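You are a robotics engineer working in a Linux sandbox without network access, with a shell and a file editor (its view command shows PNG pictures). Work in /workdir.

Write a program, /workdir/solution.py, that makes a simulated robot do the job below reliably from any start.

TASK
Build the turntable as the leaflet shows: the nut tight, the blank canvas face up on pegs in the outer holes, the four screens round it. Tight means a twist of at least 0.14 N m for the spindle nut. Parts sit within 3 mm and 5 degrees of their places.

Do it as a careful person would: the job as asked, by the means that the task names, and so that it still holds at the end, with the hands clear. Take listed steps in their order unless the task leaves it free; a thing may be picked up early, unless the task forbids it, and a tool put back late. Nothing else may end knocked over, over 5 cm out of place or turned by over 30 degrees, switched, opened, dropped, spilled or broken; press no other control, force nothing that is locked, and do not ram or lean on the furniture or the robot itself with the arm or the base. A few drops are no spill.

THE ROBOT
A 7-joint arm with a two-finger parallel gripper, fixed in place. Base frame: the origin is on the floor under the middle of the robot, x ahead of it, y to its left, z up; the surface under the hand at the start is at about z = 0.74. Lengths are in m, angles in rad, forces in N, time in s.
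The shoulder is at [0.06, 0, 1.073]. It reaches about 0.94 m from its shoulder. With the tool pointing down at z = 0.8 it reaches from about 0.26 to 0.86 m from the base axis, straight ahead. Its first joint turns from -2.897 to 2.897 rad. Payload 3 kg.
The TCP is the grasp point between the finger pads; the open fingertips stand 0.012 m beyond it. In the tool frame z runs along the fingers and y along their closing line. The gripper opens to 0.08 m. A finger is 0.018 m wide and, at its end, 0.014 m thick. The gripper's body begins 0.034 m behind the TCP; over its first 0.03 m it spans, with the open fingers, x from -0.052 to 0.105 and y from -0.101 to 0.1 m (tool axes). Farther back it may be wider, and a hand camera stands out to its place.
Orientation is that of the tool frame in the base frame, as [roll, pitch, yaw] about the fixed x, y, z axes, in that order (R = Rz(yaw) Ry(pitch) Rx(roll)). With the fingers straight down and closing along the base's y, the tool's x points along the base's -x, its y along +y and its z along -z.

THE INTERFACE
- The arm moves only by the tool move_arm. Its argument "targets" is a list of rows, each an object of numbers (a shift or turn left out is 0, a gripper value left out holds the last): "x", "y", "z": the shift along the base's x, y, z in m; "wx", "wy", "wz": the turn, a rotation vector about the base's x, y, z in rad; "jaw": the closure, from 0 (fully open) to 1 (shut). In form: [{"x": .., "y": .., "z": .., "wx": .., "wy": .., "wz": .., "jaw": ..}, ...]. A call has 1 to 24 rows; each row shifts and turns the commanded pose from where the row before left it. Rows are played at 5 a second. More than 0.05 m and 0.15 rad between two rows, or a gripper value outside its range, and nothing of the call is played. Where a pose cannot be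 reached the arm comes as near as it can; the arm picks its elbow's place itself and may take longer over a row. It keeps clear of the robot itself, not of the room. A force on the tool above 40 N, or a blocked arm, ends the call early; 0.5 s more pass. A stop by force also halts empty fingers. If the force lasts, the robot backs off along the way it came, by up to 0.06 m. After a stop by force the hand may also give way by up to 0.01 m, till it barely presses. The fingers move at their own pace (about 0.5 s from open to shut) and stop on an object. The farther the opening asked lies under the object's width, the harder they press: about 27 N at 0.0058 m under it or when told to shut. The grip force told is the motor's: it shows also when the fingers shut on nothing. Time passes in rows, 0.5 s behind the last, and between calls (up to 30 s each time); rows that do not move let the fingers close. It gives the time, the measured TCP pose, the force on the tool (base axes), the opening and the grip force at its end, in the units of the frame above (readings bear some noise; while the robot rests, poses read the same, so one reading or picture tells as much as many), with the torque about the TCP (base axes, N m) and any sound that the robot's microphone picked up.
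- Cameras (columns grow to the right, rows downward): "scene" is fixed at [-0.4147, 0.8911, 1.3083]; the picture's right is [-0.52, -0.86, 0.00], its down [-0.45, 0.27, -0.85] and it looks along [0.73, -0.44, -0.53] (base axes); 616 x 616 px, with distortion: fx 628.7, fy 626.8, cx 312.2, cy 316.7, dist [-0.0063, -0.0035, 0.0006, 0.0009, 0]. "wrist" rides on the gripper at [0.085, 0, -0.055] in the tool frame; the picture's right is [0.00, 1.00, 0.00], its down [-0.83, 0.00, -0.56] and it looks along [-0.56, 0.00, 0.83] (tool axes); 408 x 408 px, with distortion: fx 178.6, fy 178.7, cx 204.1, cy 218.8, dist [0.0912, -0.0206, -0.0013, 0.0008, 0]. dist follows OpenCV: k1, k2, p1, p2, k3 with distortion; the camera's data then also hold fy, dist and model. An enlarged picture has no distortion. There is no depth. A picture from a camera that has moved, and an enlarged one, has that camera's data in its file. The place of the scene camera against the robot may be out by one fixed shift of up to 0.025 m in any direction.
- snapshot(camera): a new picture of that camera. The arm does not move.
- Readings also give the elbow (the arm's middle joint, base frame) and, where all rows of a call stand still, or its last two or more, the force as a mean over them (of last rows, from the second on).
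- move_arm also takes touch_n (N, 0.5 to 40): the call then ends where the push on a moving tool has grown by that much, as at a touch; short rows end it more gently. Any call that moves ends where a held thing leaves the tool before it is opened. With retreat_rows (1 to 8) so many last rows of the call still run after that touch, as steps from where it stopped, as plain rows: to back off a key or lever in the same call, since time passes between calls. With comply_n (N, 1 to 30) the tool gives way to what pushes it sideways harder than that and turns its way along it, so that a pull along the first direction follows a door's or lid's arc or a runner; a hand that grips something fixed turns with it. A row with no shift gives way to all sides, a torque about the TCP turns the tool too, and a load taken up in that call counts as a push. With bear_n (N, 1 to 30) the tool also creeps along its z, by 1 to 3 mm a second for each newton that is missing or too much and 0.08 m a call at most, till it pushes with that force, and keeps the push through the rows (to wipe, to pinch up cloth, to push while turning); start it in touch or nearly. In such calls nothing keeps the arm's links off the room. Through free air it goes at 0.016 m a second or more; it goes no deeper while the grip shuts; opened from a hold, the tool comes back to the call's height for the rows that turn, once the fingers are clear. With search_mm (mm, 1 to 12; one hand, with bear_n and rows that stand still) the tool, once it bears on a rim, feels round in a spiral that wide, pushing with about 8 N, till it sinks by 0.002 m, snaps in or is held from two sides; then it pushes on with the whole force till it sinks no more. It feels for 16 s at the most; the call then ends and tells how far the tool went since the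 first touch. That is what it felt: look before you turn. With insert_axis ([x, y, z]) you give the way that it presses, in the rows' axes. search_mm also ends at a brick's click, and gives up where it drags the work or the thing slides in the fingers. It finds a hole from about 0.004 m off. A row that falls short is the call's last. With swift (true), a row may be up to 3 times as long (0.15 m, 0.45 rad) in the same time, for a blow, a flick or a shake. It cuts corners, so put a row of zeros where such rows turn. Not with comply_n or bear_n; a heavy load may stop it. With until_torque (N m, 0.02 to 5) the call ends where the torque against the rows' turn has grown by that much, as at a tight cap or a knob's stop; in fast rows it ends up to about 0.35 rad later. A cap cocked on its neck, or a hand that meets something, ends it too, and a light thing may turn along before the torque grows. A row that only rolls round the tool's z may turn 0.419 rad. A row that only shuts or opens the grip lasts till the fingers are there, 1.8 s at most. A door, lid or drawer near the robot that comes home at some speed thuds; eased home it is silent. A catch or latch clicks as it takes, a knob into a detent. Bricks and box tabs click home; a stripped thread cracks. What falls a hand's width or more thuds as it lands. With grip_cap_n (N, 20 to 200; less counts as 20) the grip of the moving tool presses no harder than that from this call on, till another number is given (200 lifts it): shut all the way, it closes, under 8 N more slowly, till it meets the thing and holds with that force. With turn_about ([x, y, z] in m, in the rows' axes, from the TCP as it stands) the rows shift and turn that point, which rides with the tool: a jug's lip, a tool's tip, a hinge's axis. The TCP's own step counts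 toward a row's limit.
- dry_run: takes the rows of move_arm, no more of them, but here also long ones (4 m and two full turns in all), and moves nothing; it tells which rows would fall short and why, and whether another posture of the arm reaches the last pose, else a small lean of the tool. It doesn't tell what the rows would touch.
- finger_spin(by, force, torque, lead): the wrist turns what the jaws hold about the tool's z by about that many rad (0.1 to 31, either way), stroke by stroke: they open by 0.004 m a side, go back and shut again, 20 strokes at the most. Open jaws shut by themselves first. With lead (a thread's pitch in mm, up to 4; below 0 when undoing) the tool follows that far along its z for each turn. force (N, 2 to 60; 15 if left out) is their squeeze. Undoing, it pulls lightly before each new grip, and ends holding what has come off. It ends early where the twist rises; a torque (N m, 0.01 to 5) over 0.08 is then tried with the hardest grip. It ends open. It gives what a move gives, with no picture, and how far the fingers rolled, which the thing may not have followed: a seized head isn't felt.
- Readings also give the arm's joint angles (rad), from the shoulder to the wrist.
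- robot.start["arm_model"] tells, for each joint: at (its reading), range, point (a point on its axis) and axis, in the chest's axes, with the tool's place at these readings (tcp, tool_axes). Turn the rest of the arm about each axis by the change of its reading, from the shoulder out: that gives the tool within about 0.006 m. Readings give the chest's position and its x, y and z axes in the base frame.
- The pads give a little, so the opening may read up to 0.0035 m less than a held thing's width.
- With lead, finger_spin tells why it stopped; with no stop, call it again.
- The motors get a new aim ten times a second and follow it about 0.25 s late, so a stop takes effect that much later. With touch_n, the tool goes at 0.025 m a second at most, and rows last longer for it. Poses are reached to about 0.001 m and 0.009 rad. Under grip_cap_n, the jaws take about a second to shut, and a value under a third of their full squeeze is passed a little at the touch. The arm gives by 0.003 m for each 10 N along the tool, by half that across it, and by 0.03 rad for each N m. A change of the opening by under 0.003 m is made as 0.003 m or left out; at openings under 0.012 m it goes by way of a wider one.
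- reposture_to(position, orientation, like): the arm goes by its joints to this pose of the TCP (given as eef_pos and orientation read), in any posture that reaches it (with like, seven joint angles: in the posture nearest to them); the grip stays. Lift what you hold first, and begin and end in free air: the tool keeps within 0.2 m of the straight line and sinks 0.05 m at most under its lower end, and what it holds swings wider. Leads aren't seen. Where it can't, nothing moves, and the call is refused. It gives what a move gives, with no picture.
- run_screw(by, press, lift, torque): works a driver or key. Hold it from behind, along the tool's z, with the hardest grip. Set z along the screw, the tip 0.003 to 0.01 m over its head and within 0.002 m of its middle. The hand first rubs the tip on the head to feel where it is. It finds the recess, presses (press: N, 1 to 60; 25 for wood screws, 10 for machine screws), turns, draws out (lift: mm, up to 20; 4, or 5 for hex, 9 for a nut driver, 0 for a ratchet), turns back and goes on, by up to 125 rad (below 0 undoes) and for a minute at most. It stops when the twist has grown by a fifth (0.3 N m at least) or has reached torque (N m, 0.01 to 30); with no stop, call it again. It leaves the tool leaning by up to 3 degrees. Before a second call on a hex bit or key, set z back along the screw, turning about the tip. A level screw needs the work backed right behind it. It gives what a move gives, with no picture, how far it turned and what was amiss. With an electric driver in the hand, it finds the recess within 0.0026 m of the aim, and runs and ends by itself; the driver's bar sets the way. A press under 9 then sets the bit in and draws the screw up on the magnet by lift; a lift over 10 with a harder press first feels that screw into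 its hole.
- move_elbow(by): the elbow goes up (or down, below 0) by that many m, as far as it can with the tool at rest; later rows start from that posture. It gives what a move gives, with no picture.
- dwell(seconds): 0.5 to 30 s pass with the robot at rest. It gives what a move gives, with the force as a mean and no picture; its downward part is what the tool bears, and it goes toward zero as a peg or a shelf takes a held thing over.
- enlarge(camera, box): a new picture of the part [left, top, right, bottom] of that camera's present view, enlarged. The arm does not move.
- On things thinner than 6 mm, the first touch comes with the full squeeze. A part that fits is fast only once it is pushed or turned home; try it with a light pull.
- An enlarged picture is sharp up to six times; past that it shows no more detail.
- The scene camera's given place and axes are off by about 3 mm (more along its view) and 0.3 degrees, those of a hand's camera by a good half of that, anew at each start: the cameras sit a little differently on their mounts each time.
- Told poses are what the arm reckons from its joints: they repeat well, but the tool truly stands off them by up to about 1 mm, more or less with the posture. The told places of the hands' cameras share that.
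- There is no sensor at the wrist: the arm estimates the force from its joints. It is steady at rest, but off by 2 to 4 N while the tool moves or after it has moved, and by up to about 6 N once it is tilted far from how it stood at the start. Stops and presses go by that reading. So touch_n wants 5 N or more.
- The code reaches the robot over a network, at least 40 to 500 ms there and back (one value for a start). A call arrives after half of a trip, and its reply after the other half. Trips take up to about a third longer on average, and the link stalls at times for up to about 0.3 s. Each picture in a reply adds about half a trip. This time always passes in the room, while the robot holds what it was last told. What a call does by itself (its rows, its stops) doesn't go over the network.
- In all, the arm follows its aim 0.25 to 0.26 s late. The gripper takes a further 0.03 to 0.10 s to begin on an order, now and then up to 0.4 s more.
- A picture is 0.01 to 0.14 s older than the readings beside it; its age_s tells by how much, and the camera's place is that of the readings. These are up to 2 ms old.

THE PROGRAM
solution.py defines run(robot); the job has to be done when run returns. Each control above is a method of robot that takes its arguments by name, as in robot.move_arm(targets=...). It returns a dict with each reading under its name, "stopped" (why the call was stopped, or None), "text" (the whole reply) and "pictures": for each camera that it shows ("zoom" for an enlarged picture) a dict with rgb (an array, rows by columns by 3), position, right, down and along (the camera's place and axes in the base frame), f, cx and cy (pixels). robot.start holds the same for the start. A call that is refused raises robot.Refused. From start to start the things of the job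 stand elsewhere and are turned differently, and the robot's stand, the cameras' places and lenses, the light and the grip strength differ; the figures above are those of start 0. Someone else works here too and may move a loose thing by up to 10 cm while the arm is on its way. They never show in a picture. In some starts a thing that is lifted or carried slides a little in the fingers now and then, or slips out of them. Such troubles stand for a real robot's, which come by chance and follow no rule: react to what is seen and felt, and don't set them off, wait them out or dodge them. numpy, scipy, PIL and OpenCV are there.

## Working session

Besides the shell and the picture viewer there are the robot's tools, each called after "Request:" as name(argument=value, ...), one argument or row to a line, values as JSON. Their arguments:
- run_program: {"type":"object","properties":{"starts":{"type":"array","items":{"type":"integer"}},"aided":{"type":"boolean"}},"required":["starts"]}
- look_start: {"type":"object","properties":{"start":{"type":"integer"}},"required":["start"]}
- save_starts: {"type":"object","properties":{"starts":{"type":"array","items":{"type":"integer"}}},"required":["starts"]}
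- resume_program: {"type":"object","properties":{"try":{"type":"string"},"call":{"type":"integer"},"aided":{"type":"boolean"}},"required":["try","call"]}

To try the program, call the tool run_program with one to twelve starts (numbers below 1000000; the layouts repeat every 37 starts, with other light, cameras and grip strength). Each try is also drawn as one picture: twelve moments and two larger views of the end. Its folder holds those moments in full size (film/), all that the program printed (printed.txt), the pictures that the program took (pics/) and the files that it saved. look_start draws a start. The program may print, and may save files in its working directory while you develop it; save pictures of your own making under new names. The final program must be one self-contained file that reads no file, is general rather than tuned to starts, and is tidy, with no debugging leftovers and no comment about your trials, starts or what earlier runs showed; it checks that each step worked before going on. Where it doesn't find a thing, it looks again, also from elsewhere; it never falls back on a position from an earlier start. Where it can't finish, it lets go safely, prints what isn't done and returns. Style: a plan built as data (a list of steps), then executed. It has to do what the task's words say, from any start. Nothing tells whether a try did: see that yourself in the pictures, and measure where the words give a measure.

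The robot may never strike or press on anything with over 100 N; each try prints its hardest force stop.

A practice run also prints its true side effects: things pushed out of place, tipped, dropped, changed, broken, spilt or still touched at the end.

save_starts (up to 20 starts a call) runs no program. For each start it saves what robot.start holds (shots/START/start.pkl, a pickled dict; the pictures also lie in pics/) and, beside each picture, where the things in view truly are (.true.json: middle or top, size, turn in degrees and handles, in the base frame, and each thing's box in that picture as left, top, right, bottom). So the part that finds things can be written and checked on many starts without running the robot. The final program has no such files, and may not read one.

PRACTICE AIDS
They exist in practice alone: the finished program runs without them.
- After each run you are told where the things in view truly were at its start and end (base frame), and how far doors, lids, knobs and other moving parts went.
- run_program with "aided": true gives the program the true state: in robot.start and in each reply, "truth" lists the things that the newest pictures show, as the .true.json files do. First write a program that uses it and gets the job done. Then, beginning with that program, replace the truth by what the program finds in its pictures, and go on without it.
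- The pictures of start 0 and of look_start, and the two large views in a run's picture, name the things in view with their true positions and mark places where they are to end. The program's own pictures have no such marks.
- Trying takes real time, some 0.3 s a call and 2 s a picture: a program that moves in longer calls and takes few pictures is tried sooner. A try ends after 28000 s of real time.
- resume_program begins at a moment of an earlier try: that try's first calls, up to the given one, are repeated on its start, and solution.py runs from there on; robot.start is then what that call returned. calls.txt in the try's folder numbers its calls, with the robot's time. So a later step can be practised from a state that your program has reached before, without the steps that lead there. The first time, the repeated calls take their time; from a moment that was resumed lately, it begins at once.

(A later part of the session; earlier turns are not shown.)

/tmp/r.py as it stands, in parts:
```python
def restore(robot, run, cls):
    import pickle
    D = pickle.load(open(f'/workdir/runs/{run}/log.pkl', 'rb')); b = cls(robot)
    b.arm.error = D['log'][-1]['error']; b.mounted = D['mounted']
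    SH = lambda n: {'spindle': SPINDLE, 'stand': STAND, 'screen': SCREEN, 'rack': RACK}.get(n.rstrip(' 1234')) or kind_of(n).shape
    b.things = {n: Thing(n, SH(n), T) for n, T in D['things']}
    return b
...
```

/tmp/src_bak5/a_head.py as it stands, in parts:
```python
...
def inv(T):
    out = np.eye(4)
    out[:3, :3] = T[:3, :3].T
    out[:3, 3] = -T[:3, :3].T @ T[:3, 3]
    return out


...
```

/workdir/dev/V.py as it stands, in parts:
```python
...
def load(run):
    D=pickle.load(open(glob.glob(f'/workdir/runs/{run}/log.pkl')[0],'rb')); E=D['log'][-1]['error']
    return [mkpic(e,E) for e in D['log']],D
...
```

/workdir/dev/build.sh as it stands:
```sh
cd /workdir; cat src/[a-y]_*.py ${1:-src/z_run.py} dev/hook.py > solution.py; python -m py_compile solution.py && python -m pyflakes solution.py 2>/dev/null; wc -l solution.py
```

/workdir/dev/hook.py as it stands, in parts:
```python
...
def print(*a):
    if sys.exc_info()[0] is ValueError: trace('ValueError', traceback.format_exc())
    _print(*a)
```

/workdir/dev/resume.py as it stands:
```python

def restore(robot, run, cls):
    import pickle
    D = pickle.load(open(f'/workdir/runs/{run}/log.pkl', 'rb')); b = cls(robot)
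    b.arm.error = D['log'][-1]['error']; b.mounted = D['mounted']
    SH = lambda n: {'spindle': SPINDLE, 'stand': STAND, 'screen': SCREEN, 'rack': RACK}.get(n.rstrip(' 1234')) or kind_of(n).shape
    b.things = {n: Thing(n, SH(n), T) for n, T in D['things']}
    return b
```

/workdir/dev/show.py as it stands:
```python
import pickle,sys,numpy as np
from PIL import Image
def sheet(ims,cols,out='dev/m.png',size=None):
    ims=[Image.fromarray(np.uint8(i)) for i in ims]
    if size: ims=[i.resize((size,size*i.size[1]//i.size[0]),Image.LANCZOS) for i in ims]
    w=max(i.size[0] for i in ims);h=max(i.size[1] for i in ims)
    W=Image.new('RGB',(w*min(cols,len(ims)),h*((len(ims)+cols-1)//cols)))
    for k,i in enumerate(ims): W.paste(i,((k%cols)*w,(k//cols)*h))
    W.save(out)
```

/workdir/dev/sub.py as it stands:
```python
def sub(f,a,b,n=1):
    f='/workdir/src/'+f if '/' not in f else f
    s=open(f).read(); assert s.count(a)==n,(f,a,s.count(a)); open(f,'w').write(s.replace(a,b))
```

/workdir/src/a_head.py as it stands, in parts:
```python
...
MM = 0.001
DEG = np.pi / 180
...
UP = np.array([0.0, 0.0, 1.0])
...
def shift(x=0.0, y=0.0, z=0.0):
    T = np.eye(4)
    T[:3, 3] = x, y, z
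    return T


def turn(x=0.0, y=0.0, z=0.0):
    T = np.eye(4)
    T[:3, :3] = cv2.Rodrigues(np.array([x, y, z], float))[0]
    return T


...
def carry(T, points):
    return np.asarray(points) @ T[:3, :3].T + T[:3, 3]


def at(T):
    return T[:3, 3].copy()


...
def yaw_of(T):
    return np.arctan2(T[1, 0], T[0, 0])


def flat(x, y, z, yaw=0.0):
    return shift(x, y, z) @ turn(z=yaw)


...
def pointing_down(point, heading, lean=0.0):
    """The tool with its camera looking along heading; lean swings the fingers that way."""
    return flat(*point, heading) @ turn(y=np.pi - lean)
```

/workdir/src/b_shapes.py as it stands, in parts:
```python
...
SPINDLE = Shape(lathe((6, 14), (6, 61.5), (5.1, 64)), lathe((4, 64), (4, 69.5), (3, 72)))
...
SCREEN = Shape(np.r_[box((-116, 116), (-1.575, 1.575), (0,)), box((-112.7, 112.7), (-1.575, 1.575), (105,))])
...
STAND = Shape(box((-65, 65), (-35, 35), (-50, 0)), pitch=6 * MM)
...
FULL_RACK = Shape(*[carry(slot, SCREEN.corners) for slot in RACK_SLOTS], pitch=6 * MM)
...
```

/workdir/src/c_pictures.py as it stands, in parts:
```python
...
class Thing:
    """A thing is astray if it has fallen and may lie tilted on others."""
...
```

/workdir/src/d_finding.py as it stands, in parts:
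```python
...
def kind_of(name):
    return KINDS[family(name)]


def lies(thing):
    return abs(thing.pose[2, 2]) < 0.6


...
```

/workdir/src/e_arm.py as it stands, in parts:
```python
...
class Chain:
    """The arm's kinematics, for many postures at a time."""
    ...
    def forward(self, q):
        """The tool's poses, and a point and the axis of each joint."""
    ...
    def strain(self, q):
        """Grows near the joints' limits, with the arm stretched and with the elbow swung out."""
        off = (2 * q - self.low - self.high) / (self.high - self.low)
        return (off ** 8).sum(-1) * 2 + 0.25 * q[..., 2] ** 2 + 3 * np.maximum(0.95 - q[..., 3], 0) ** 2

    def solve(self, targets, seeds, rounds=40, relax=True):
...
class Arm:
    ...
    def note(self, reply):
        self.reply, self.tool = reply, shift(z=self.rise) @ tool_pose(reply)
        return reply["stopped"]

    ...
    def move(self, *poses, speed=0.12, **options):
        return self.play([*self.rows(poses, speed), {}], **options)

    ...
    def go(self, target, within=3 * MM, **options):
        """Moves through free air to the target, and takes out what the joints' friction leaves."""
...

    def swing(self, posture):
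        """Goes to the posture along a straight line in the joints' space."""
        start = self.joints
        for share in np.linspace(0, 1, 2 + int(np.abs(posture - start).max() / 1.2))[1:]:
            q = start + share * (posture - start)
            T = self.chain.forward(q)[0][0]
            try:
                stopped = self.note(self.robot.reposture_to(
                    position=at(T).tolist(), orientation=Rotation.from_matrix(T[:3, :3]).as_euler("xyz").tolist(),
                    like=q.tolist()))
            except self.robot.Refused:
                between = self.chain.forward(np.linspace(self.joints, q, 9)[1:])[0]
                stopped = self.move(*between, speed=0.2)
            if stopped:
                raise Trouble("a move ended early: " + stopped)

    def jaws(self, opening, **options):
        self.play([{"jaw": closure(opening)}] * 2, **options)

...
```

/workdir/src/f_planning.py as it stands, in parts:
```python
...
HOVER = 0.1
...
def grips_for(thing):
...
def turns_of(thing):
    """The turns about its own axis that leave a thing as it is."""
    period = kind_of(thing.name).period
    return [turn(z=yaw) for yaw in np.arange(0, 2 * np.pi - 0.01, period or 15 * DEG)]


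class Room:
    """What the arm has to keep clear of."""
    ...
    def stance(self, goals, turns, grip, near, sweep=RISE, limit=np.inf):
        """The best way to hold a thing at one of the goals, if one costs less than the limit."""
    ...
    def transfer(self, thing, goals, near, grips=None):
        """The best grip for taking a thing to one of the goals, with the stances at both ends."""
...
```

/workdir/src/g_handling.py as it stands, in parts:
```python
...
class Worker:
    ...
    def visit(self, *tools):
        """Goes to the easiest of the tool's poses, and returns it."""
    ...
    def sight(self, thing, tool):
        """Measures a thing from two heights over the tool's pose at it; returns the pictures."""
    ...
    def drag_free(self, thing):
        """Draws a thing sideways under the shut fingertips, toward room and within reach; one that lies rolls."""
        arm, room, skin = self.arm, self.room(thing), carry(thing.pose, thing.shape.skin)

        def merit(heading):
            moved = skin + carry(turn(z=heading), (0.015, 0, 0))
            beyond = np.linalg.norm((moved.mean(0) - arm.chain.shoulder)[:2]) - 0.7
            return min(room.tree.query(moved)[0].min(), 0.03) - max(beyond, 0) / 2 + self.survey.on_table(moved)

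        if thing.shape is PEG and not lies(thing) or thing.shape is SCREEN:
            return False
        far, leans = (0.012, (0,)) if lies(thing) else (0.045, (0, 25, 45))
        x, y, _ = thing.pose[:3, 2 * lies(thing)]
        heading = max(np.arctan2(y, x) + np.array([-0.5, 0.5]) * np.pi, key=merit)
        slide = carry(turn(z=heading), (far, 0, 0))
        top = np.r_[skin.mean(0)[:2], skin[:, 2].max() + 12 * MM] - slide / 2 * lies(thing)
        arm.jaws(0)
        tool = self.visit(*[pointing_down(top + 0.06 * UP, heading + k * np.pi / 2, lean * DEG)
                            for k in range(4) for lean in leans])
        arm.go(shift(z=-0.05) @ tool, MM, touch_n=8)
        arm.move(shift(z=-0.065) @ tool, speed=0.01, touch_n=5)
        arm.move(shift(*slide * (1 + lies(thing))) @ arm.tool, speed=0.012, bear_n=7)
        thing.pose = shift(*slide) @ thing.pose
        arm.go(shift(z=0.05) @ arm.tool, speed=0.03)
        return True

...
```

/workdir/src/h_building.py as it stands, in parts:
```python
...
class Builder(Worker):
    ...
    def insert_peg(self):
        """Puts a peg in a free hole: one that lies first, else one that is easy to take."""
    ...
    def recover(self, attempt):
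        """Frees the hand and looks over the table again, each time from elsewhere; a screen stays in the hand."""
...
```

```bash
cd /workdir && cat runs/044_start9/trace.txt | cut -c1-300; cat > dev/t_c9.py <<'E'
exec(open('/workdir/dev/V.py').read())
D=pickle.load(open('runs/043_start9/log.pkl','rb'))
st=pickle.load(open('shots/9/start.pkl','rb')); ch=Chain(st)
SH = lambda n: {'spindle': SPINDLE, 'stand': STAND, 'screen': SCREEN, 'rack': FULL_RACK}.get(n.rstrip(' 1234')) or kind_of(n).shape
things={n: Thing(n, SH(n), T) for n, T in D['things']}
c=things['collar']; print(at(c.pose), yaw_of(c.pose)/DEG, ch.shoulder)
room=Room(ch,[t for t in things.values() if t is not c])
seat=flat(*at(things['spindle'].pose)+0.054*UP,yaw_of(things['spindle'].pose))
for yaw in (0,5,10):
  c.pose=flat(0.3414,-0.0003,0.74,yaw*DEG)
  t=time.time(); g,a,b=room.transfer(c,[seat],D['log'][67]['q']); print(time.time()-t)
  print(g.cost,g.pose[:3,2],a.cost,a.posture,b.cost,b.posture)
for g in grips_for(c):
    s=room.stance([c.pose],turns_of(c),g,D['log'][67]['q'])
    p=s and room.stance([seat],turns_of(c),g,s.posture)
    print(round(g.cost,2),g.pose[:3,2].round(2),s and (round(s.cost,2),s.posture.round(2)),p and (round(p.cost,2),p.posture.round(2)))
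E
OMP_NUM_THREADS=1 python dev/t_c9.py
```

```text
 290.7 c2     Refused reposture_to it found no way there; nothing moved [0.517 0.088 0.913] [ 1.07 -0.01 -0.78  2.63  1.26  0.19 -1.75] from [1.662, -0.134, -1.358, 2.845, 2.117, -0.225, -1.859]
 297.6 c5 cpu 0.24735786000000004 rss 111
[ 0.3408 -0.0002  0.74  ] -8.160575130666746e-13 [ 0.0599 -0.0001  1.0729]
2.6773667335510254
0.6283185307179586 [ 0.2079  0.     -0.9781] 2.7392352768232078 [ 1.5985 -0.2661 -1.2861  2.8746  1.9599 -0.3422 -1.7181] 3.4189124810629092 [ 0.4868  0.1051 -0.2175  2.4243  0.408   0.5878 -1.5946]
2.7171308994293213
0.6283185307179586 [-0.2079  0.     -0.9781] 1.7883388389733579 [ 0.5404 -0.2508 -0.6346  2.9532 -0.2175  0.6133  0.303 ] 3.1493345767671004 [ 0.4446  0.1481 -0.1017  2.3286 -0.2603  0.7626 -0.9869]
2.8102619647979736
0.6283185307179586 [-0.2079  0.     -0.9781] 1.8029153091567354 [ 0.5724 -0.254  -0.6648  2.95   -0.2595  0.6211  0.2558] 3.1442963846027476 [ 0.4569  0.1483 -0.1139  2.3288 -0.2578  0.7622 -0.9888]
0.0 [ 0.  0. -1.] (np.float64(4.75), array([-0.8 ,  0.23,  0.91,  2.57,  2.74, -0.47,  0.82])) (np.float64(3.48), array([ 0.16,  0.12,  0.13,  2.39, -0.03,  0.63,  0.36]))
0.63 [ 0.21  0.   -0.98] (np.float64(2.57), array([ 1.6 , -0.2 , -1.28,  2.85,  2.06, -0.31, -1.72])) (np.float64(3.42), array([ 0.49,  0.11, -0.22,  2.42,  0.41,  0.59, -1.59]))
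0.63 [-0.21  0.   -0.98] (np.float64(1.8), array([ 0.57, -0.25, -0.66,  2.95, -0.26,  0.62,  0.26])) (np.float64(3.14), array([ 0.46,  0.15, -0.11,  2.33, -0.26,  0.76, -0.99]))
1.15 [ 0.37  0.   -0.93] (np.float64(2.23), array([ 0.83, -0.22, -0.67,  2.92,  2.19, -0.03, -2.48])) (np.float64(3.27), array([ 0.53,  0.11, -0.29,  2.42,  0.72,  0.63, -1.88]))
1.15 [-0.37  0.   -0.93] (np.float64(2.47), array([-1.85,  0.24,  1.32,  2.83, -2.33, -0.19, -2.05])) (np.float64(3.47), array([-0.23,  0.08,  0.44,  2.57, -0.79,  0.18, -2.13]))
1.2 [ 0.  0. -1.] (np.float64(4.75), array([-0.8 ,  0.23,  0.91,  2.57,  2.74, -0.47,  0.82])) (np.float64(3.48), array([ 0.16,  0.12,  0.13,  2.39, -0.03,  0.63,  0.36]))
1.68 [ 0.53  0.   -0.85] None None
1.83 [ 0.21  0.   -0.98] (np.float64(2.57), array([ 1.6 , -0.2 , -1.28,  2.85,  2.06, -0.31, -1.72])) (np.float64(3.42), array([ 0.49,  0.11, -0.22,  2.42,  0.41,  0.59, -1.59]))
1.83 [-0.21  0.   -0.98] (np.float64(1.8), array([ 0.57, -0.25, -0.66,  2.95, -0.26,  0.62,  0.26])) (np.float64(3.14), array([ 0.46,  0.15, -0.11,  2.33, -0.26,  0.76, -0.99]))
2.2 [-0.67  0.   -0.74] (np.float64(1.58), array([-0.26, -0.13, -0.06,  2.93,  1.02,  0.86,  0.45])) (np.float64(3.15), array([0.18, 0.09, 0.  , 2.48, 1.34, 0.65, 0.91]))
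2.35 [ 0.37  0.   -0.93] (np.float64(2.23), array([ 0.83, -0.22, -0.67,  2.92,  2.19, -0.03, -2.48])) (np.float64(3.27), array([ 0.53,  0.11, -0.29,  2.42,  0.72,  0.63, -1.88]))
2.35 [-0.37  0.   -0.93] (np.float64(2.47), array([-1.85,  0.24,  1.32,  2.83, -2.33, -0.19, -2.05])) (np.float64(3.47), array([-0.23,  0.08,  0.44,  2.57, -0.79,  0.18, -2.13]))
2.88 [ 0.53  0.   -0.85] None None
3.4 [-0.67  0.   -0.74] (np.float64(1.58), array([-0.26, -0.13, -0.06,  2.93,  1.02,  0.86,  0.45])) (np.float64(3.15), array([0.18, 0.09, 0.  , 2.48, 1.34, 0.65, 0.91]))
```

```bash
cd /workdir && cat dev/resume.py - > /tmp/r.py <<'E'
def run(robot):
    b = restore(robot,'043_start9',ScreenSetter)
    arm=b.arm
    arm.go(shift(z=0.06)@arm.tool)
    start=arm.joints; print(start)
    def rp(q,dz=0,like=True):
        T=arm.chain.forward(q)[0][0]
        try:
            arm.note(robot.reposture_to(position=(at(T)+[0,0,dz]).tolist(), orientation=Rotation.from_matrix(T[:3, :3]).as_euler("xyz").tolist(), **(dict(like=q.tolist()) if like else {}))); return True
        except robot.Refused as e: return False
    p=np.array([ 0.4868,  0.1051, -0.2175,  2.4243,  0.408,   0.5878, -1.5946])
    for share,dz,like in ((.5,0,1),(.5,0,0),(.5,.03,1),(.5,.08,1),(.25,0,1),(.4,0,1),(.6,0,1),(.75,0,1),(1,0,1)):
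        q=start+share*(p-start); ok=rp(q,dz,like)
        print(share,dz,like,ok,q.round(2),arm.joints if ok else '')
        if ok: print('  back',rp(start),arm.joints)
E
sh dev/build.sh /tmp/r.py
```

```text
2080 solution.py
```

Request:
resume_program(
  try="043_start9",
  call=200,
)

```text
start 9: the program ran to its end; ended at 295 s after 12 calls; force stops 0; side effects: spin collar is still touched; picture: runs/045_start9/film.png
truly, at the start (base frame, m): turntable base middle [0.538, 0.147, 0.776], turned 88.0 degrees; slide ring middle [0.342, -0.089, 0.746], turned -84.0 degrees; hub middle [0.467, -0.089, 0.756], turned -20.0 degrees; yellow arm middle [0.783, -0.288, 0.747], turned 157.0 degrees; orange arm middle [0.437, -0.2, 0.747], turned -5.0 degrees; brass collar middle [0.341, 0.0, 0.744], turned -174.0 degrees; canvas peg middle [0.347, 0.113, 0.763], turned 13.0 degrees; canvas peg middle [0.717, -0.166, 0.763], turned -111.0 degrees; canvas peg middle [0.608, -0.187, 0.772], turned -90.0 degrees; canvas peg middle [0.449, -0.27, 0.763], turned 154.0 degrees; blank canvas middle [0.498, 0.395, 0.798], turned -90.0 degrees; splash screen middle [0.498, 0.609, 0.799], turned 0.0 degrees; splash screen middle [0.498, 0.577, 0.799], turned 0.0 degrees; splash screen middle [0.498, 0.543, 0.799], turned 0.0 degrees; splash screen middle [0.498, 0.513, 0.799], turned 0.0 degrees; spindle nut middle [0.38, -0.331, 0.748], turned 1.0 degrees
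truly, at the end (base frame, m): turntable base middle [0.538, 0.146, 0.776], turned 88.0 degrees; slide ring middle [0.538, 0.146, 0.76], turned -49.0 degrees; hub middle [0.538, 0.146, 0.782], turned -3.0 degrees; yellow arm middle [0.538, 0.146, 0.787], turned 177.0 degrees; orange arm middle [0.538, 0.146, 0.787], turned 88.0 degrees; brass collar middle [0.34, 0.0, 0.835], turned -174.0 degrees; canvas peg middle [0.347, 0.113, 0.763], turned 13.0 degrees; canvas peg middle [0.717, -0.166, 0.763], turned -111.0 degrees; canvas peg middle [0.608, -0.187, 0.772], turned -90.0 degrees; canvas peg middle [0.449, -0.27, 0.763], turned 154.0 degrees; blank canvas middle [0.498, 0.395, 0.798], turned -90.0 degrees; splash screen middle [0.498, 0.609, 0.799], turned 0.0 degrees; splash screen middle [0.498, 0.577, 0.799], turned 0.0 degrees; splash screen middle [0.498, 0.543, 0.799], turned 0.0 degrees; splash screen middle [0.498, 0.513, 0.799], turned 0.0 degrees
[ 1.627 -0.124 -1.321  2.852  2.114 -0.215 -1.85 ]
0.5 0 1 False [ 1.06 -0.01 -0.77  2.64  1.26  0.19 -1.72] 
0.5 0 0 False [ 1.06 -0.01 -0.77  2.64  1.26  0.19 -1.72] 
0.5 0.03 1 False [ 1.06 -0.01 -0.77  2.64  1.26  0.19 -1.72] 
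0.5 0.08 1 False [ 1.06 -0.01 -0.77  2.64  1.26  0.19 -1.72] 
0.25 0 1 True [ 1.34 -0.07 -1.05  2.75  1.69 -0.01 -1.79] [ 1.272 -0.058 -0.976  2.742  1.71  -0.007 -1.803]
  back True [ 1.613 -0.147 -1.288  2.882  1.998 -0.23  -1.717]
0.4 0 1 False [ 1.17 -0.03 -0.88  2.68  1.43  0.11 -1.75] 
0.6 0 1 False [ 0.94  0.01 -0.66  2.6   1.09  0.27 -1.7 ] 
0.75 0 1 False [ 0.77  0.05 -0.49  2.53  0.83  0.39 -1.66] 
1 0 1 False [ 0.49  0.11 -0.22  2.42  0.41  0.59 -1.59]
```

```bash
cd /workdir && cat dev/resume.py - > /tmp/r.py <<'E'
def run(robot):
    b = restore(robot,'043_start9',ScreenSetter)
    arm=b.arm
    arm.go(shift(z=0.06)@arm.tool)
    def rp(q,dz=0,like=True):
        T=arm.chain.forward(q)[0][0]
        try:
            arm.note(robot.reposture_to(position=(at(T)+[0,0,dz]).tolist(), orientation=Rotation.from_matrix(T[:3, :3]).as_euler("xyz").tolist(), **(dict(like=q.tolist()) if like else {}))); return True
        except robot.Refused as e: return False
    p=np.array([ 0.4868,  0.1051, -0.2175,  2.4243,  0.408,   0.5878, -1.5946])
    start=arm.joints; print(start)
    for share in np.linspace(0,1,7)[1:]:
        q=start+share*(p-start); ok=rp(q); print('steps',round(share,2),ok,arm.joints,at(arm.tool))
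    for share in np.linspace(1,0,7)[1:]:
        q=start+share*(p-start); ok=rp(q); print('back',round(share,2),ok,arm.joints,at(arm.tool))
    for k in range(3):
        arm.go(shift(z=0.05)@arm.tool); start=arm.joints; print('up',start,at(arm.tool))
        for share in (.5,1):
            q=start+share*(p-start); ok=rp(q)
            print(share,ok,arm.joints if ok else '')
            if ok: print('  back',rp(start),arm.joints)
E
sh dev/build.sh /tmp/r.py
```

```text
2086 solution.py
```

Request:
resume_program(
  try="043_start9",
  call=200,
)

```text
start 9: the program ran to its end; ended at 317 s after 25 calls; force stops 0; side effects: spin collar is still touched; picture: runs/046_start9/film.png
truly, at the start (base frame, m): turntable base middle [0.538, 0.147, 0.776], turned 88.0 degrees; slide ring middle [0.342, -0.089, 0.746], turned -84.0 degrees; hub middle [0.467, -0.089, 0.756], turned -20.0 degrees; yellow arm middle [0.783, -0.288, 0.747], turned 157.0 degrees; orange arm middle [0.437, -0.2, 0.747], turned -5.0 degrees; brass collar middle [0.341, 0.0, 0.744], turned -174.0 degrees; canvas peg middle [0.347, 0.113, 0.763], turned 13.0 degrees; canvas peg middle [0.717, -0.166, 0.763], turned -111.0 degrees; canvas peg middle [0.608, -0.187, 0.772], turned -90.0 degrees; canvas peg middle [0.449, -0.27, 0.763], turned 154.0 degrees; blank canvas middle [0.498, 0.395, 0.798], turned -90.0 degrees; splash screen middle [0.498, 0.609, 0.799], turned 0.0 degrees; splash screen middle [0.498, 0.577, 0.799], turned 0.0 degrees; splash screen middle [0.498, 0.543, 0.799], turned 0.0 degrees; splash screen middle [0.498, 0.513, 0.799], turned 0.0 degrees; spindle nut middle [0.38, -0.331, 0.748], turned 1.0 degrees
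truly, at the end (base frame, m): turntable base middle [0.538, 0.146, 0.776], turned 88.0 degrees; slide ring middle [0.538, 0.146, 0.76], turned -49.0 degrees; hub middle [0.538, 0.146, 0.782], turned -3.0 degrees; yellow arm middle [0.538, 0.146, 0.787], turned 177.0 degrees; orange arm middle [0.538, 0.146, 0.787], turned 88.0 degrees; brass collar middle [0.341, 0.0, 0.954], turned -174.0 degrees; canvas peg middle [0.347, 0.113, 0.763], turned 13.0 degrees; canvas peg middle [0.717, -0.166, 0.763], turned -111.0 degrees; canvas peg middle [0.608, -0.187, 0.772], turned -90.0 degrees; canvas peg middle [0.449, -0.27, 0.763], turned 154.0 degrees; blank canvas middle [0.498, 0.395, 0.798], turned -90.0 degrees; splash screen middle [0.498, 0.609, 0.799], turned 0.0 degrees; splash screen middle [0.498, 0.577, 0.799], turned 0.0 degrees; splash screen middle [0.498, 0.543, 0.799], turned 0.0 degrees; splash screen middle [0.498, 0.513, 0.799], turned 0.0 degrees; spindle nut middle [0.38, -0.331, 0.748], turned 1.0 degrees
[ 1.627 -0.124 -1.321  2.852  2.114 -0.215 -1.85 ]
steps 0.17 True [ 1.354 -0.073 -1.051  2.786  1.819 -0.072 -1.787] [0.4177 0.0218 0.8682]
steps 0.33 True [ 1.34  -0.058 -1.049  2.71   1.534  0.047 -1.761] [0.4763 0.0526 0.8925]
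steps 0.5 True [ 1.321 -0.01  -1.033  2.637  1.274  0.183 -1.735] [0.5139 0.0873 0.9096]
steps 0.67 True [ 0.82   0.026 -0.539  2.567  0.981  0.319 -1.684] [0.5328 0.1184 0.9176]
steps 0.83 True [ 0.651  0.066 -0.375  2.498  0.695  0.445 -1.637] [0.5395 0.1387 0.916 ]
steps 1.0 True [ 0.48   0.105 -0.213  2.428  0.415  0.585 -1.606] [0.5377 0.1452 0.9094]
back 0.83 True [ 0.464  0.063 -0.19   2.499  0.66   0.445 -1.613] [0.5388 0.1385 0.9155]
back 0.67 True [ 0.454  0.024 -0.171  2.569  0.941  0.307 -1.651] [0.5332 0.1187 0.9173]
back 0.5 True [ 0.45  -0.005 -0.164  2.637  1.265  0.192 -1.723] [0.5141 0.0872 0.9095]
back 0.33 True [ 1.164 -0.044 -0.871  2.71   1.548  0.056 -1.768] [0.4761 0.0525 0.8924]
back 0.17 True [ 1.312 -0.072 -1.016  2.787  1.813 -0.061 -1.784] [0.4174 0.0212 0.8678]
back 0.0 True [ 1.574 -0.145 -1.255  2.882  2.011 -0.222 -1.738] [ 0.3388 -0.0005  0.8458]
up [ 1.363 -0.41  -1.068  2.822  2.159 -0.508 -1.983] [ 0.3394 -0.0008  0.8963]
0.5 False 
1 False 
up [ 0.927 -0.361 -0.716  2.698  2.604 -0.574 -2.487] [ 0.3394 -0.0007  0.946 ]
0.5 False 
1 False 
Traceback (most recent call last):
  File "solution.py", line 2077, in run
    try: _run(Spy(robot))
         ~~~~^^^^^^^^^^^^
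  File "solution.py", line 1994, in run
    arm.go(shift(z=0.05)@arm.tool); start=arm.joints; print('up',start,at(arm.tool))
    ~~~~~~^^^^^^^^^^^^^^^^^^^^^^^^
  File "solution.py", line 922, in go
    raise Trouble("the hand does not get to its place")
<run_path>.Trouble: the hand does not get to its place
```

```bash
cd /workdir && cp -r src /tmp/src_bak6 && PYTHONPATH=dev python - <<'E'
from sub import sub
sub('e_arm.py','''        """Grows near the joints' limits, with the arm stretched and with the elbow swung out."""
        off = (2 * q - self.low - self.high) / (self.high - self.low)
        return (off ** 8).sum(-1) * 2 + 0.25 * q[..., 2] ** 2 + 3 * np.maximum(0.95 - q[..., 3], 0) ** 2
''','''        """Grows near the joints' limits, with the elbow swung out and with the arm or the wrist stretched."""
        off = (2 * q - self.low - self.high) / (self.high - self.low)
        stretch = 3 * np.maximum(0.95 - q[..., 3], 0) ** 2 + 8 * np.maximum(0.25 - q[..., 5], 0) ** 2
        return (off ** 8).sum(-1) * 2 + 0.25 * q[..., 2] ** 2 + stretch
''')
sub('e_arm.py','''    def swing(self, posture):
        """Goes to the posture along a straight line in the joints' space."""
        start = self.joints
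        for share in np.linspace(0, 1, 2 + int(np.abs(posture - start).max() / 1.2))[1:]:
            q = start + share * (posture - start)
            T = self.chain.forward(q)[0][0]
''','''    def swing(self, posture, stride=1.2):
        """Goes to the posture along a straight line in the joints' space; a stride that is refused is split."""
        for q in np.linspace(self.joints, posture, 2 + int(np.abs(posture - self.joints).max() / stride))[1:]:
            T = self.chain.forward(q)[0][0]
''')
sub('e_arm.py','''                between = self.chain.forward(np.linspace(self.joints, q, 9)[1:])[0]
                stopped = self.move(*between, speed=0.2)
''','''                stopped = self.swing(q, stride / 4) if stride > 0.2 else self.move(T)
''')
E
grep -n "PEG\b" src/b_shapes.py src/d_finding.py | head; grep -n -A8 "def leeway" src/*.py; grep -n "" runs/043_start216/trace.txt | sed -n '/slid/,$p' | cut -c1-260 | head -30; cat runs/043_start216/printed.txt | cut -c1-150
```

```text
src/b_shapes.py:132:PEG = Shape(lathe((11.95, -9.9), (11.95, 10)), lathe((2.55, -23), (4.05, -19.5), (4.05, -9.9)),
src/d_finding.py:47:    "peg": Kind(PEG, "black", 0, -3 * MM, 23 * MM),
src/d_finding.py:96:    if kind.shape is not PEG:
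src/d_finding.py:118:    poses = [] if kind.shape is PEG else [propped(kind.shape, pose, ground, np.array([12, 4, 1.3]) * DEG)
src/d_finding.py:120:    if kind.shape in (PEG, RING, COLLAR):
src/d_finding.py:305:            if kind.shape is PEG and lies(thing):
src/d_finding.py:322:        covering = [t for t in known if t.shape is not (HOLDER if kind.shape is PEG else BASE)]
src/d_finding.py:75:def leeway(thing):
src/d_finding.py-76-    """How far a thing that rests on something may be off."""
src/d_finding.py-77-    height, tilt = (3 * MM, 0.1) if thing.astray else (0.5 * MM, 0)
src/d_finding.py-78-    return np.r_[5 * MM, 5 * MM, height, tilt, tilt, 0.1 * bool(kind_of(thing.name).period or lies(thing))]
src/d_finding.py-79-
src/d_finding.py-80-
src/d_finding.py-81-def fit_resting(thing, pictures, spread, others, **options):
src/d_finding.py-82-    """Fits a thing that keeps its height unless it is astray."""
src/d_finding.py-83-    before = thing.pose
1:  22.6 c41 look_over_table canvas[0.647 0.245] leaflet[0.835 0.09 ] holder[ 0.758 -0.309] rack[0.647 0.412] yellow arm[ 0.578 -0.331] orange arm[ 0.746 -0.527] hub[ 0.662 -0.217] slide ring[ 0.572 -0.232] nut[ 0.697 -0.449] collar[ 0.501 -0.503] peg 1[ 0.497
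2:  60.8 c48 measure_base base p31 sh 0.77 d [-0.3  0.6 -0.5] [-0. -0.  0.] at [ 0.6346 -0.0244  0.7395] | true-est [ 0.4 -0.6  4. ] tilt 0
3:  60.8 c48 measure_base base p31 sh 0.77 d [-0.3  0.6 -0.5] [-0. -0.  0.] at [ 0.6346 -0.0244  0.7395] | true-est [ 0.4 -0.6  4. ] tilt 0
4:  60.8 c48 measure_base base p31 sh 0.77 d [-0.  -0.  -0.5] [-0. -0. -0.] at [ 0.6346 -0.0244  0.7395] | true-est [ 0.4 -0.6  4. ] tilt 0
5:  66.1 c51 check_neighbours yellow arm p32 sh 0.66 d [-0.2 -0.2 -0.1] [ 0.  0. -0.] at [ 0.5781 -0.331   0.7399] | true-est [0.9 0.  0.1] tilt 0
6:  66.1 c51 check_neighbours yellow arm p32 sh 0.66 d [-0.2 -0.2 -0.1] [ 0.  0. -0.] at [ 0.5781 -0.331   0.7399] | true-est [0.9 0.  0.1] tilt 0
7:  66.1 c51 check_neighbours hub p32 sh 0.66 d [ 0.3 -0.5 -0. ] [-0.   0.  -0.1] at [ 0.6628 -0.2162  0.74  ] | true-est [ 0.2 -0.8  0. ] tilt 0
8:  66.1 c51 check_neighbours hub p32 sh 0.66 d [ 0.3 -0.5 -0. ] [-0.   0.  -0.1] at [ 0.6628 -0.2162  0.74  ] | true-est [ 0.2 -0.8  0. ] tilt 0
9:  66.1 c51 check_neighbours peg 1 p32 sh 0.70 d [ 0.1  0.3 -0. ] [-0. -0.  0.] at [ 0.4976 -0.2349  0.763 ] | true-est [ 0.4 -1.1 -0.6] tilt 0
10:  66.1 c51 check_neighbours peg 1 p32 sh 0.70 d [ 0.1  0.3 -0. ] [-0. -0.  0.] at [ 0.4976 -0.2349  0.763 ] | true-est [ 0.4 -1.1 -0.6] tilt 0
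11:  66.1 c52 sight slide ring p33 sh 0.73 d [-0.5  0.2  1. ] [-0. -0. -0.] at [ 0.5717 -0.2314  0.741 ] | true-est [ 1.3 -0.6 -1. ] tilt 0
12:  66.1 c52 sight slide ring p33 sh 0.73 d [-0.5  0.2  1. ] [-0. -0. -0.] at [ 0.5717 -0.2314  0.741 ] | true-est [ 1.3 -0.6 -1. ] tilt 0
13:  69.0 c54 sight slide ring p34 sh 0.62 d [-0.1 -0.   0.6] [-0. -0. -0.] at [ 0.5716 -0.2314  0.7406] | true-est [ 1.4 -0.6 -0.6] tilt 0
14:  69.0 c54 sight slide ring p34 sh 0.62 d [-0.1 -0.   0.6] [-0. -0. -0.] at [ 0.5716 -0.2314  0.7406] | true-est [ 1.4 -0.6 -0.6] tilt 0
15:  69.0 c54 sight slide ring p34 sh 0.64 d [0.2 0.  0.6] [ 0. -0. -0.] at [ 0.5718 -0.2315  0.7406] | true-est [ 1.2 -0.5 -0.6] tilt 0
16:  78.5 c62 see_load slide ring p35 sh 0.64 d [-0.9 -0.1 -0.3] [-0.1  0.1 -0.1] at [ 0.5722 -0.2312  0.7704] | true-est [ 0.8 -0.8 -0.4] tilt 0
17:  78.5 c62 take slide ring lean 0 cost 0.1 w 0.04 F 26.9
18:  84.0 c66 see_load slide ring p36 sh 0.62 d [-0.   0.1  0.1] [ 0.2  0.  -0. ] at [0.6342 0.0352 0.852 ] | true-est [ 0.8 -0.2 -0. ] tilt 0
19:  84.0 c67 aim spindle p37 sh 0.51 d [-0.3 -0.2  0.2] [ 0. -0.  0.] at [ 0.6343 -0.0246  0.7402] 
20:  84.0 c67 aim spindle p37 sh 0.51 d [-0.2 -0.2  0.2] [ 0. -0.  0.] at [ 0.6343 -0.0246  0.7402] 
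21:  86.9 c69 see_load slide ring p38 sh 0.66 d [ 0.1 -0.1 -0. ] [-0.1 -0.  -0. ] at [ 0.6344 -0.0245  0.822 ] | true-est [ 0.7 -0.5 -0. ] tilt 1
22:  86.9 c70 aim spindle p39 sh 0.47 d [-0.1  0.1  0.3] [ 0. -0.  0.] at [ 0.6342 -0.0245  0.7403] 
23:  92.7 c72 lower left 0.2
24:  97.9 c77 sits slide ring p40 sh 0.82 d [-0.4 -0.   1. ] [-0.1 -0.3  0. ] at [ 0.6337 -0.0245  0.755 ] | true-est [ 1.3 -0.5 -1. ] tilt 0
25: 104.3 c82 check_neighbours peg 2 p41 sh 0.75 d [-0.4  0.  -0.1] [ 0. -0. -0.] at [ 0.757  -0.2825  0.7719] | true-est [ 1.  -0.5 -0.5] tilt 0
26: 104.3 c82 check_neighbours peg 2 p41 sh 0.75 d [-0.4  0.  -0.1] [ 0. -0. -0.] at [ 0.757  -0.2825  0.7719] | true-est [ 1.  -0.5 -0.5] tilt 0
27: 104.3 c83 sight hub p42 sh 0.63 d [-0.9 -0.3  0.5] [0. 0. 0.] at [ 0.6619 -0.2165  0.7405] | true-est [ 1.1 -0.5 -0.5] tilt 0
28: 104.3 c83 sight hub p42 sh 0.63 d [-0.9 -0.3  0.5] [0. 0. 0.] at [ 0.6619 -0.2165  0.7405] | true-est [ 1.1 -0.5 -0.5] tilt 0
29: 106.4 c85 sight hub p43 sh 0.64 d [-0.2 -0.   0.5] [ 0.  0. -0.] at [ 0.6617 -0.2166  0.7405] | true-est [ 1.3 -0.4 -0.5] tilt 0
30: 106.4 c85 sight hub p43 sh 0.64 d [-0.2 -0.   0.5] [ 0.  0. -0.] at [ 0.6617 -0.2166  0.7405] | true-est [ 1.3 -0.4 -0.5] tilt 0
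peg 3 in an outer hole: a move ended early: the held thing left the tool; the commanded pose is now the measured one
peg 3 in an outer hole: the hand cannot get to where it would look from
peg 4 in an outer hole: the hand cannot get to where it would look from
peg 4 in an outer hole: the hand cannot get to where it would look from
peg 4 in an outer hole: the hand cannot get to where it would look from
peg 4 in an outer hole: the hand cannot get to where it would look from
peg 4 in an outer hole: the hand cannot get to where it would look from
Not done: peg 4 in an outer hole; cross square to the base; canvas on the pegs; canvas between the cones; cross still square; find the screens; screen
```

```bash
cd /workdir && sed -n 125,146p src/b_shapes.py; grep -n -B8 -A4 "left the tool" runs/043_start216/trace.txt | cut -c1-330 | head -50; tail -22 runs/043_start216/trace.txt | cut -c1-250 | grep -v measure_base
```

```text
SPINDLE = Shape(lathe((6, 14), (6, 61.5), (5.1, 64)), lathe((4, 64), (4, 69.5), (3, 72)))
BASE = Shape(box((-140, 140), (-140, 140), (1, 13)), *all_round(*post()))
RING = Shape(lathe((20.9, 0), (20.9, 12)), marks=[rim(7.6, 12)])
HUB = Shape(lathe((28.9, 0), (28.9, 14)), *all_round(lug()), marks=[rim(6.4, 14)])
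YELLOW, ORANGE = bar((0, 7)), bar((7, 14))
COLLAR = Shape(lathe((13.8, 0), (13.8, 9)), marks=[rim(7.5, 9)])
NUT = Shape(lathe((14.5, 4.6), (14.5, 14.2)), lathe((8, 0), (8, 4.6)), marks=[rim(4.15, 15)])
PEG = Shape(lathe((11.95, -9.9), (11.95, 10)), lathe((2.55, -23), (4.05, -19.5), (4.05, -9.9)),
            lathe((4, 10), (4, 14.4), (1.25, 24.2)))
PEG_BODY = Shape(lathe((11.95, -9.9), (11.95, 10)))
CANVAS_THICK = 17 * MM
CANVAS = Shape(box((-75, 75), (-75, 75), (0, 17)))
SCREEN = Shape(np.r_[box((-116, 116), (-1.575, 1.575), (0,)), box((-112.7, 112.7), (-1.575, 1.575), (105,))])
HOLDER = Shape(box((-111, 111), (-21, 21), (0, 4)), box((-97, 97), (-12, 12), (4, 22)))
HOLDER_HOLES = grid((-81, -27, 27, 81), (0,), (22,)) * MM
STAND = Shape(box((-65, 65), (-35, 35), (-50, 0)), pitch=6 * MM)
RACK_SLOTS = [shift(y=y * MM) for y in (-48, -16, 16, 48)]
FULL_RACK = Shape(*[carry(slot, SCREEN.corners) for slot in RACK_SLOTS], pitch=6 * MM)
RACK = Shape(*[carry(slot, box((-60, 60), wall, (0, 30))) for slot in RACK_SLOTS for wall in ((-8, -2), (2, 8))],
             box((-73.6, 73.6), (-62, 62), (-6, 0)), pitch=6 * MM)
LEAFLET = leaflet()
156- 564.1 c322 sits peg 2 p109 sh 0.57 d [ 0.  -0.1 -1.1] [ 0.   0.2 -0. ] at [ 0.7145 -0.0254  0.8029] | true-est [-0.5 -0.6  0.5] tilt 0
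157- 578.6 c328 sight peg 3 p111 sh 0.71 d [0.5 0.3 0. ] [-0. -0. -0.] at [ 0.8597 -0.3906  0.763 ] | true-est [ 0.3 -0.4 -0.6] tilt 0
158- 578.6 c328 sight peg 3 p111 sh 0.71 d [0.5 0.3 0. ] [-0. -0. -0.] at [ 0.8597 -0.3906  0.763 ] | true-est [ 0.3 -0.4 -0.6] tilt 0
159- 580.8 c330 sight peg 3 p112 sh 0.73 d [-0.1 -0.2 -0.2] [ 0. -0. -0.] at [ 0.8599 -0.3905  0.7628] | true-est [ 0.1 -0.5 -0.4] tilt 0
160- 580.8 c330 sight peg 3 p112 sh 0.73 d [-0.1 -0.2 -0.2] [ 0. -0. -0.] at [ 0.8599 -0.3905  0.7628] | true-est [ 0.1 -0.5 -0.4] tilt 0
161- 580.8 c330 sight peg 3 p112 sh 0.70 d [ 0.   0.  -0.3] [ 0. -0. -0.] at [ 0.8598 -0.3905  0.7627] | true-est [ 0.2 -0.5 -0.3] tilt 0
162- 588.3 c336 see_load peg 3 p113 sh 0.69 d [-0. -0.  0.] [-0.2 -0.3 -0.1] at [ 0.86   -0.3909  0.793 ] | true-est [ 0.  -0.1 -0.6] tilt 0
163- 588.3 c336 take peg 3 lean -42 cost 1.5 w 0.0226 F 27.1
164: 593.0 c338     reposture_to {'stopped': 'the held thing left the tool; the commanded pose is now the '} tcp [ 0.8106 -0.3475  0.8262] F [0.5, 0.9, -1.5] w 0.0
165: 593.0 c338 !! travel a move ended early: the held thing left the tool; the commanded pose is now the measured one
166- 615.0 c373 follow p119 by 0.0 off base -0.8 err -0.3
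167- 615.0 c373 look_over_table leaflet[0.835 0.09 ] holder[ 0.758 -0.309] rack[0.647 0.412] stand[0.647 0.245] canvas[0.647 0.245] peg 3[ 0.763 -0.344] peg 4(L)[ 0.811 -0.382]
168- 636.3 c380 measure_base base p141 sh 0.78 d [0.  0.1 0.1] [-0. -0.  0.] at [ 0.6346 -0.0244  0.7401] | true-est [ 0.4 -0.6  3.4] tilt 0
169- 636.3 c380 measure_base base p141 sh 0.78 d [0.  0.1 0.1] [-0. -0.  0.] at [ 0.6346 -0.0244  0.7401] | true-est [ 0.4 -0.6  3.4] tilt 0
 791.4 c508 follow p209 by 0.0 off base -1.0 err -0.1
 815.1 c543 follow p219 by 0.0 off base -1.0 err -0.1
 815.1 c543 look_over_table leaflet[0.835 0.09 ] holder[ 0.758 -0.309] rack[0.647 0.412] stand[0.647 0.245] canvas[0.647 0.245] peg 4(L)[ 0.811 -0.382]
 843.9 c553 follow p238 by 0.0 off base -1.0 err -0.1
 866.8 c588 follow p244 by 0.0 off base -1.0 err -0.1
 866.8 c588 look_over_table leaflet[0.835 0.09 ] holder[ 0.758 -0.309] rack[0.647 0.412] stand[0.647 0.245] canvas[0.647 0.245] peg 4(L)[ 0.811 -0.382]
 891.9 c598 follow p267 by 0.0 off base -1.0 err -0.1
 916.8 c633 follow p277 by 0.0 off base -1.0 err -0.1
 916.8 c633 look_over_table leaflet[0.835 0.09 ] holder[ 0.758 -0.309] rack[0.647 0.412] stand[0.647 0.245] canvas[0.647 0.245] peg 4(L)[ 0.811 -0.382]
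 944.7 c643 follow p296 by 0.0 off base -1.0 err -0.1
 951.5 c646 cpu 217.02541835600002 rss 345
```

```bash
cd /workdir && PYTHONPATH=dev python - <<'E'
from sub import sub
sub('g_handling.py','''        far, leans = (0.012, (0,)) if lies(thing) else (0.045, (0, 25, 45))
        x, y, _ = thing.pose[:3, 2 * lies(thing)]
        heading = max(np.arctan2(y, x) + np.array([-0.5, 0.5]) * np.pi, key=merit)
        slide = carry(turn(z=heading), (far, 0, 0))
        top = np.r_[skin.mean(0)[:2], skin[:, 2].max() + 12 * MM] - slide / 2 * lies(thing)
        arm.jaws(0)
        tool = self.visit(*[pointing_down(top + 0.06 * UP, heading + k * np.pi / 2, lean * DEG)
                            for k in range(4) for lean in leans])
        arm.go(shift(z=-0.05) @ tool, MM, touch_n=8)
        arm.move(shift(z=-0.065) @ tool, speed=0.01, touch_n=5)
''','''        x, y, _ = thing.pose[:3, 2 * lies(thing)]
        heading = max(np.arctan2(y, x) + np.array([-0.5, 0.5]) * np.pi, key=merit)
        slide = carry(turn(z=heading), (0.012 if lies(thing) else 0.045, 0, 0))
        top = np.r_[skin.mean(0)[:2], skin[:, 2].max() + 12 * MM] - slide / 2 * lies(thing)
        tools = [pointing_down(top + HOVER * UP, heading + k * np.pi / 2, lean) for k in range(4) for lean in (0, 38 * DEG)]
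        relative = inv(thing.pose) @ shift(z=-HOVER) @ self.visit(*tools)
        self.sight(thing, thing.pose @ relative)
        arm.jaws(0)
        arm.go(shift(z=0.01) @ thing.pose @ relative, MM, touch_n=8)
        arm.move(shift(z=-5 * MM) @ thing.pose @ relative, speed=0.01, touch_n=5)
''')
E
grep -n "def pointing_down" -A4 src/a_head.py; sed -n 545,556p runs/043_start216/calls.txt
cat dev/resume.py - > /tmp/r.py <<'E'
def run(robot):
    b = restore(robot,'043_start216',ScreenSetter); b.things['rack'].shape = FULL_RACK
    b.errand=('peg',[])
    for attempt in range(3):
        try:
            b.recover(attempt); b.insert_peg(); print('done'); break
        except b.failures as e: print(e)
E
sh dev/build.sh /tmp/r.py
```

```text
89:def pointing_down(point, heading, lean=0.0):
90-    """The tool with its camera looking along heading; lean swings the fingers that way."""
91-    return flat(*point, heading) @ turn(y=np.pi - lean)
545 838.4 s reposture_to
546 840.0 s move_arm
547 840.3 s enlarge
548 840.6 s enlarge
549 840.8 s enlarge
550 841.1 s enlarge
551 843.0 s reposture_to
552 843.9 s move_arm
553 844.0 s enlarge
554 847.2 s move_arm
555 848.5 s move_arm
556 850.6 s move_arm
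2070 solution.py
```

Request:
resume_program(
  try="043_start216",
  call=553,
  aided=true,
)

```text
start 216: the program ran to its end; ended at 1061 s after 183 calls; force stops 0; side effects: none; picture: runs/047_start216/film.png
truly, at the start (base frame, m): turntable base middle [0.635, -0.025, 0.776], turned 0.0 degrees; slide ring middle [0.573, -0.232, 0.746], turned -61.0 degrees; hub middle [0.663, -0.217, 0.756], turned -179.0 degrees; yellow arm middle [0.579, -0.331, 0.747], turned -21.0 degrees; orange arm middle [0.746, -0.528, 0.747], turned -7.0 degrees; brass collar middle [0.501, -0.503, 0.744], turned -168.0 degrees; canvas peg middle [0.498, -0.236, 0.763], turned 54.0 degrees; canvas peg middle [0.758, -0.283, 0.772], turned -90.0 degrees; canvas peg middle [0.758, -0.337, 0.772], turned -90.0 degrees; canvas peg middle [0.86, -0.391, 0.763], turned -136.0 degrees; blank canvas middle [0.648, 0.245, 0.798], turned -90.0 degrees; splash screen middle [0.648, 0.459, 0.799], turned 0.0 degrees; splash screen middle [0.648, 0.427, 0.799], turned 0.0 degrees; splash screen middle [0.648, 0.393, 0.799], turned 0.0 degrees; splash screen middle [0.648, 0.363, 0.799], turned 0.0 degrees; spindle nut middle [0.698, -0.449, 0.748], turned 157.0 degrees
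truly, at the end (base frame, m): turntable base middle [0.635, -0.025, 0.776], turned 0.0 degrees; slide ring middle [0.635, -0.025, 0.76], turned -46.0 degrees; hub middle [0.635, -0.025, 0.782], turned 179.0 degrees; yellow arm middle [0.634, -0.025, 0.787], turned -1.0 degrees; orange arm middle [0.635, -0.025, 0.787], turned 89.0 degrees; brass collar middle [0.635, -0.025, 0.798], turned 87.0 degrees; canvas peg middle [0.555, -0.024, 0.804], turned -7.0 degrees; canvas peg middle [0.714, -0.026, 0.804], turned -91.0 degrees; canvas peg middle [0.633, -0.105, 0.804], turned 7.0 degrees; canvas peg middle [0.79, -0.375, 0.752], turned 0.0 degrees; blank canvas middle [0.648, 0.245, 0.798], turned -90.0 degrees; splash screen middle [0.648, 0.459, 0.799], turned 0.0 degrees; splash screen middle [0.648, 0.427, 0.799], turned 0.0 degrees; splash screen middle [0.648, 0.393, 0.799], turned 0.0 degrees; splash screen middle [0.648, 0.363, 0.799], turned 0.0 degrees; spindle nut middle [0.635, -0.025, 0.812], turned -168.0 degrees
the peg 4 is not where it was
the peg 4 is not where it was
the peg 4 is not where it was
```

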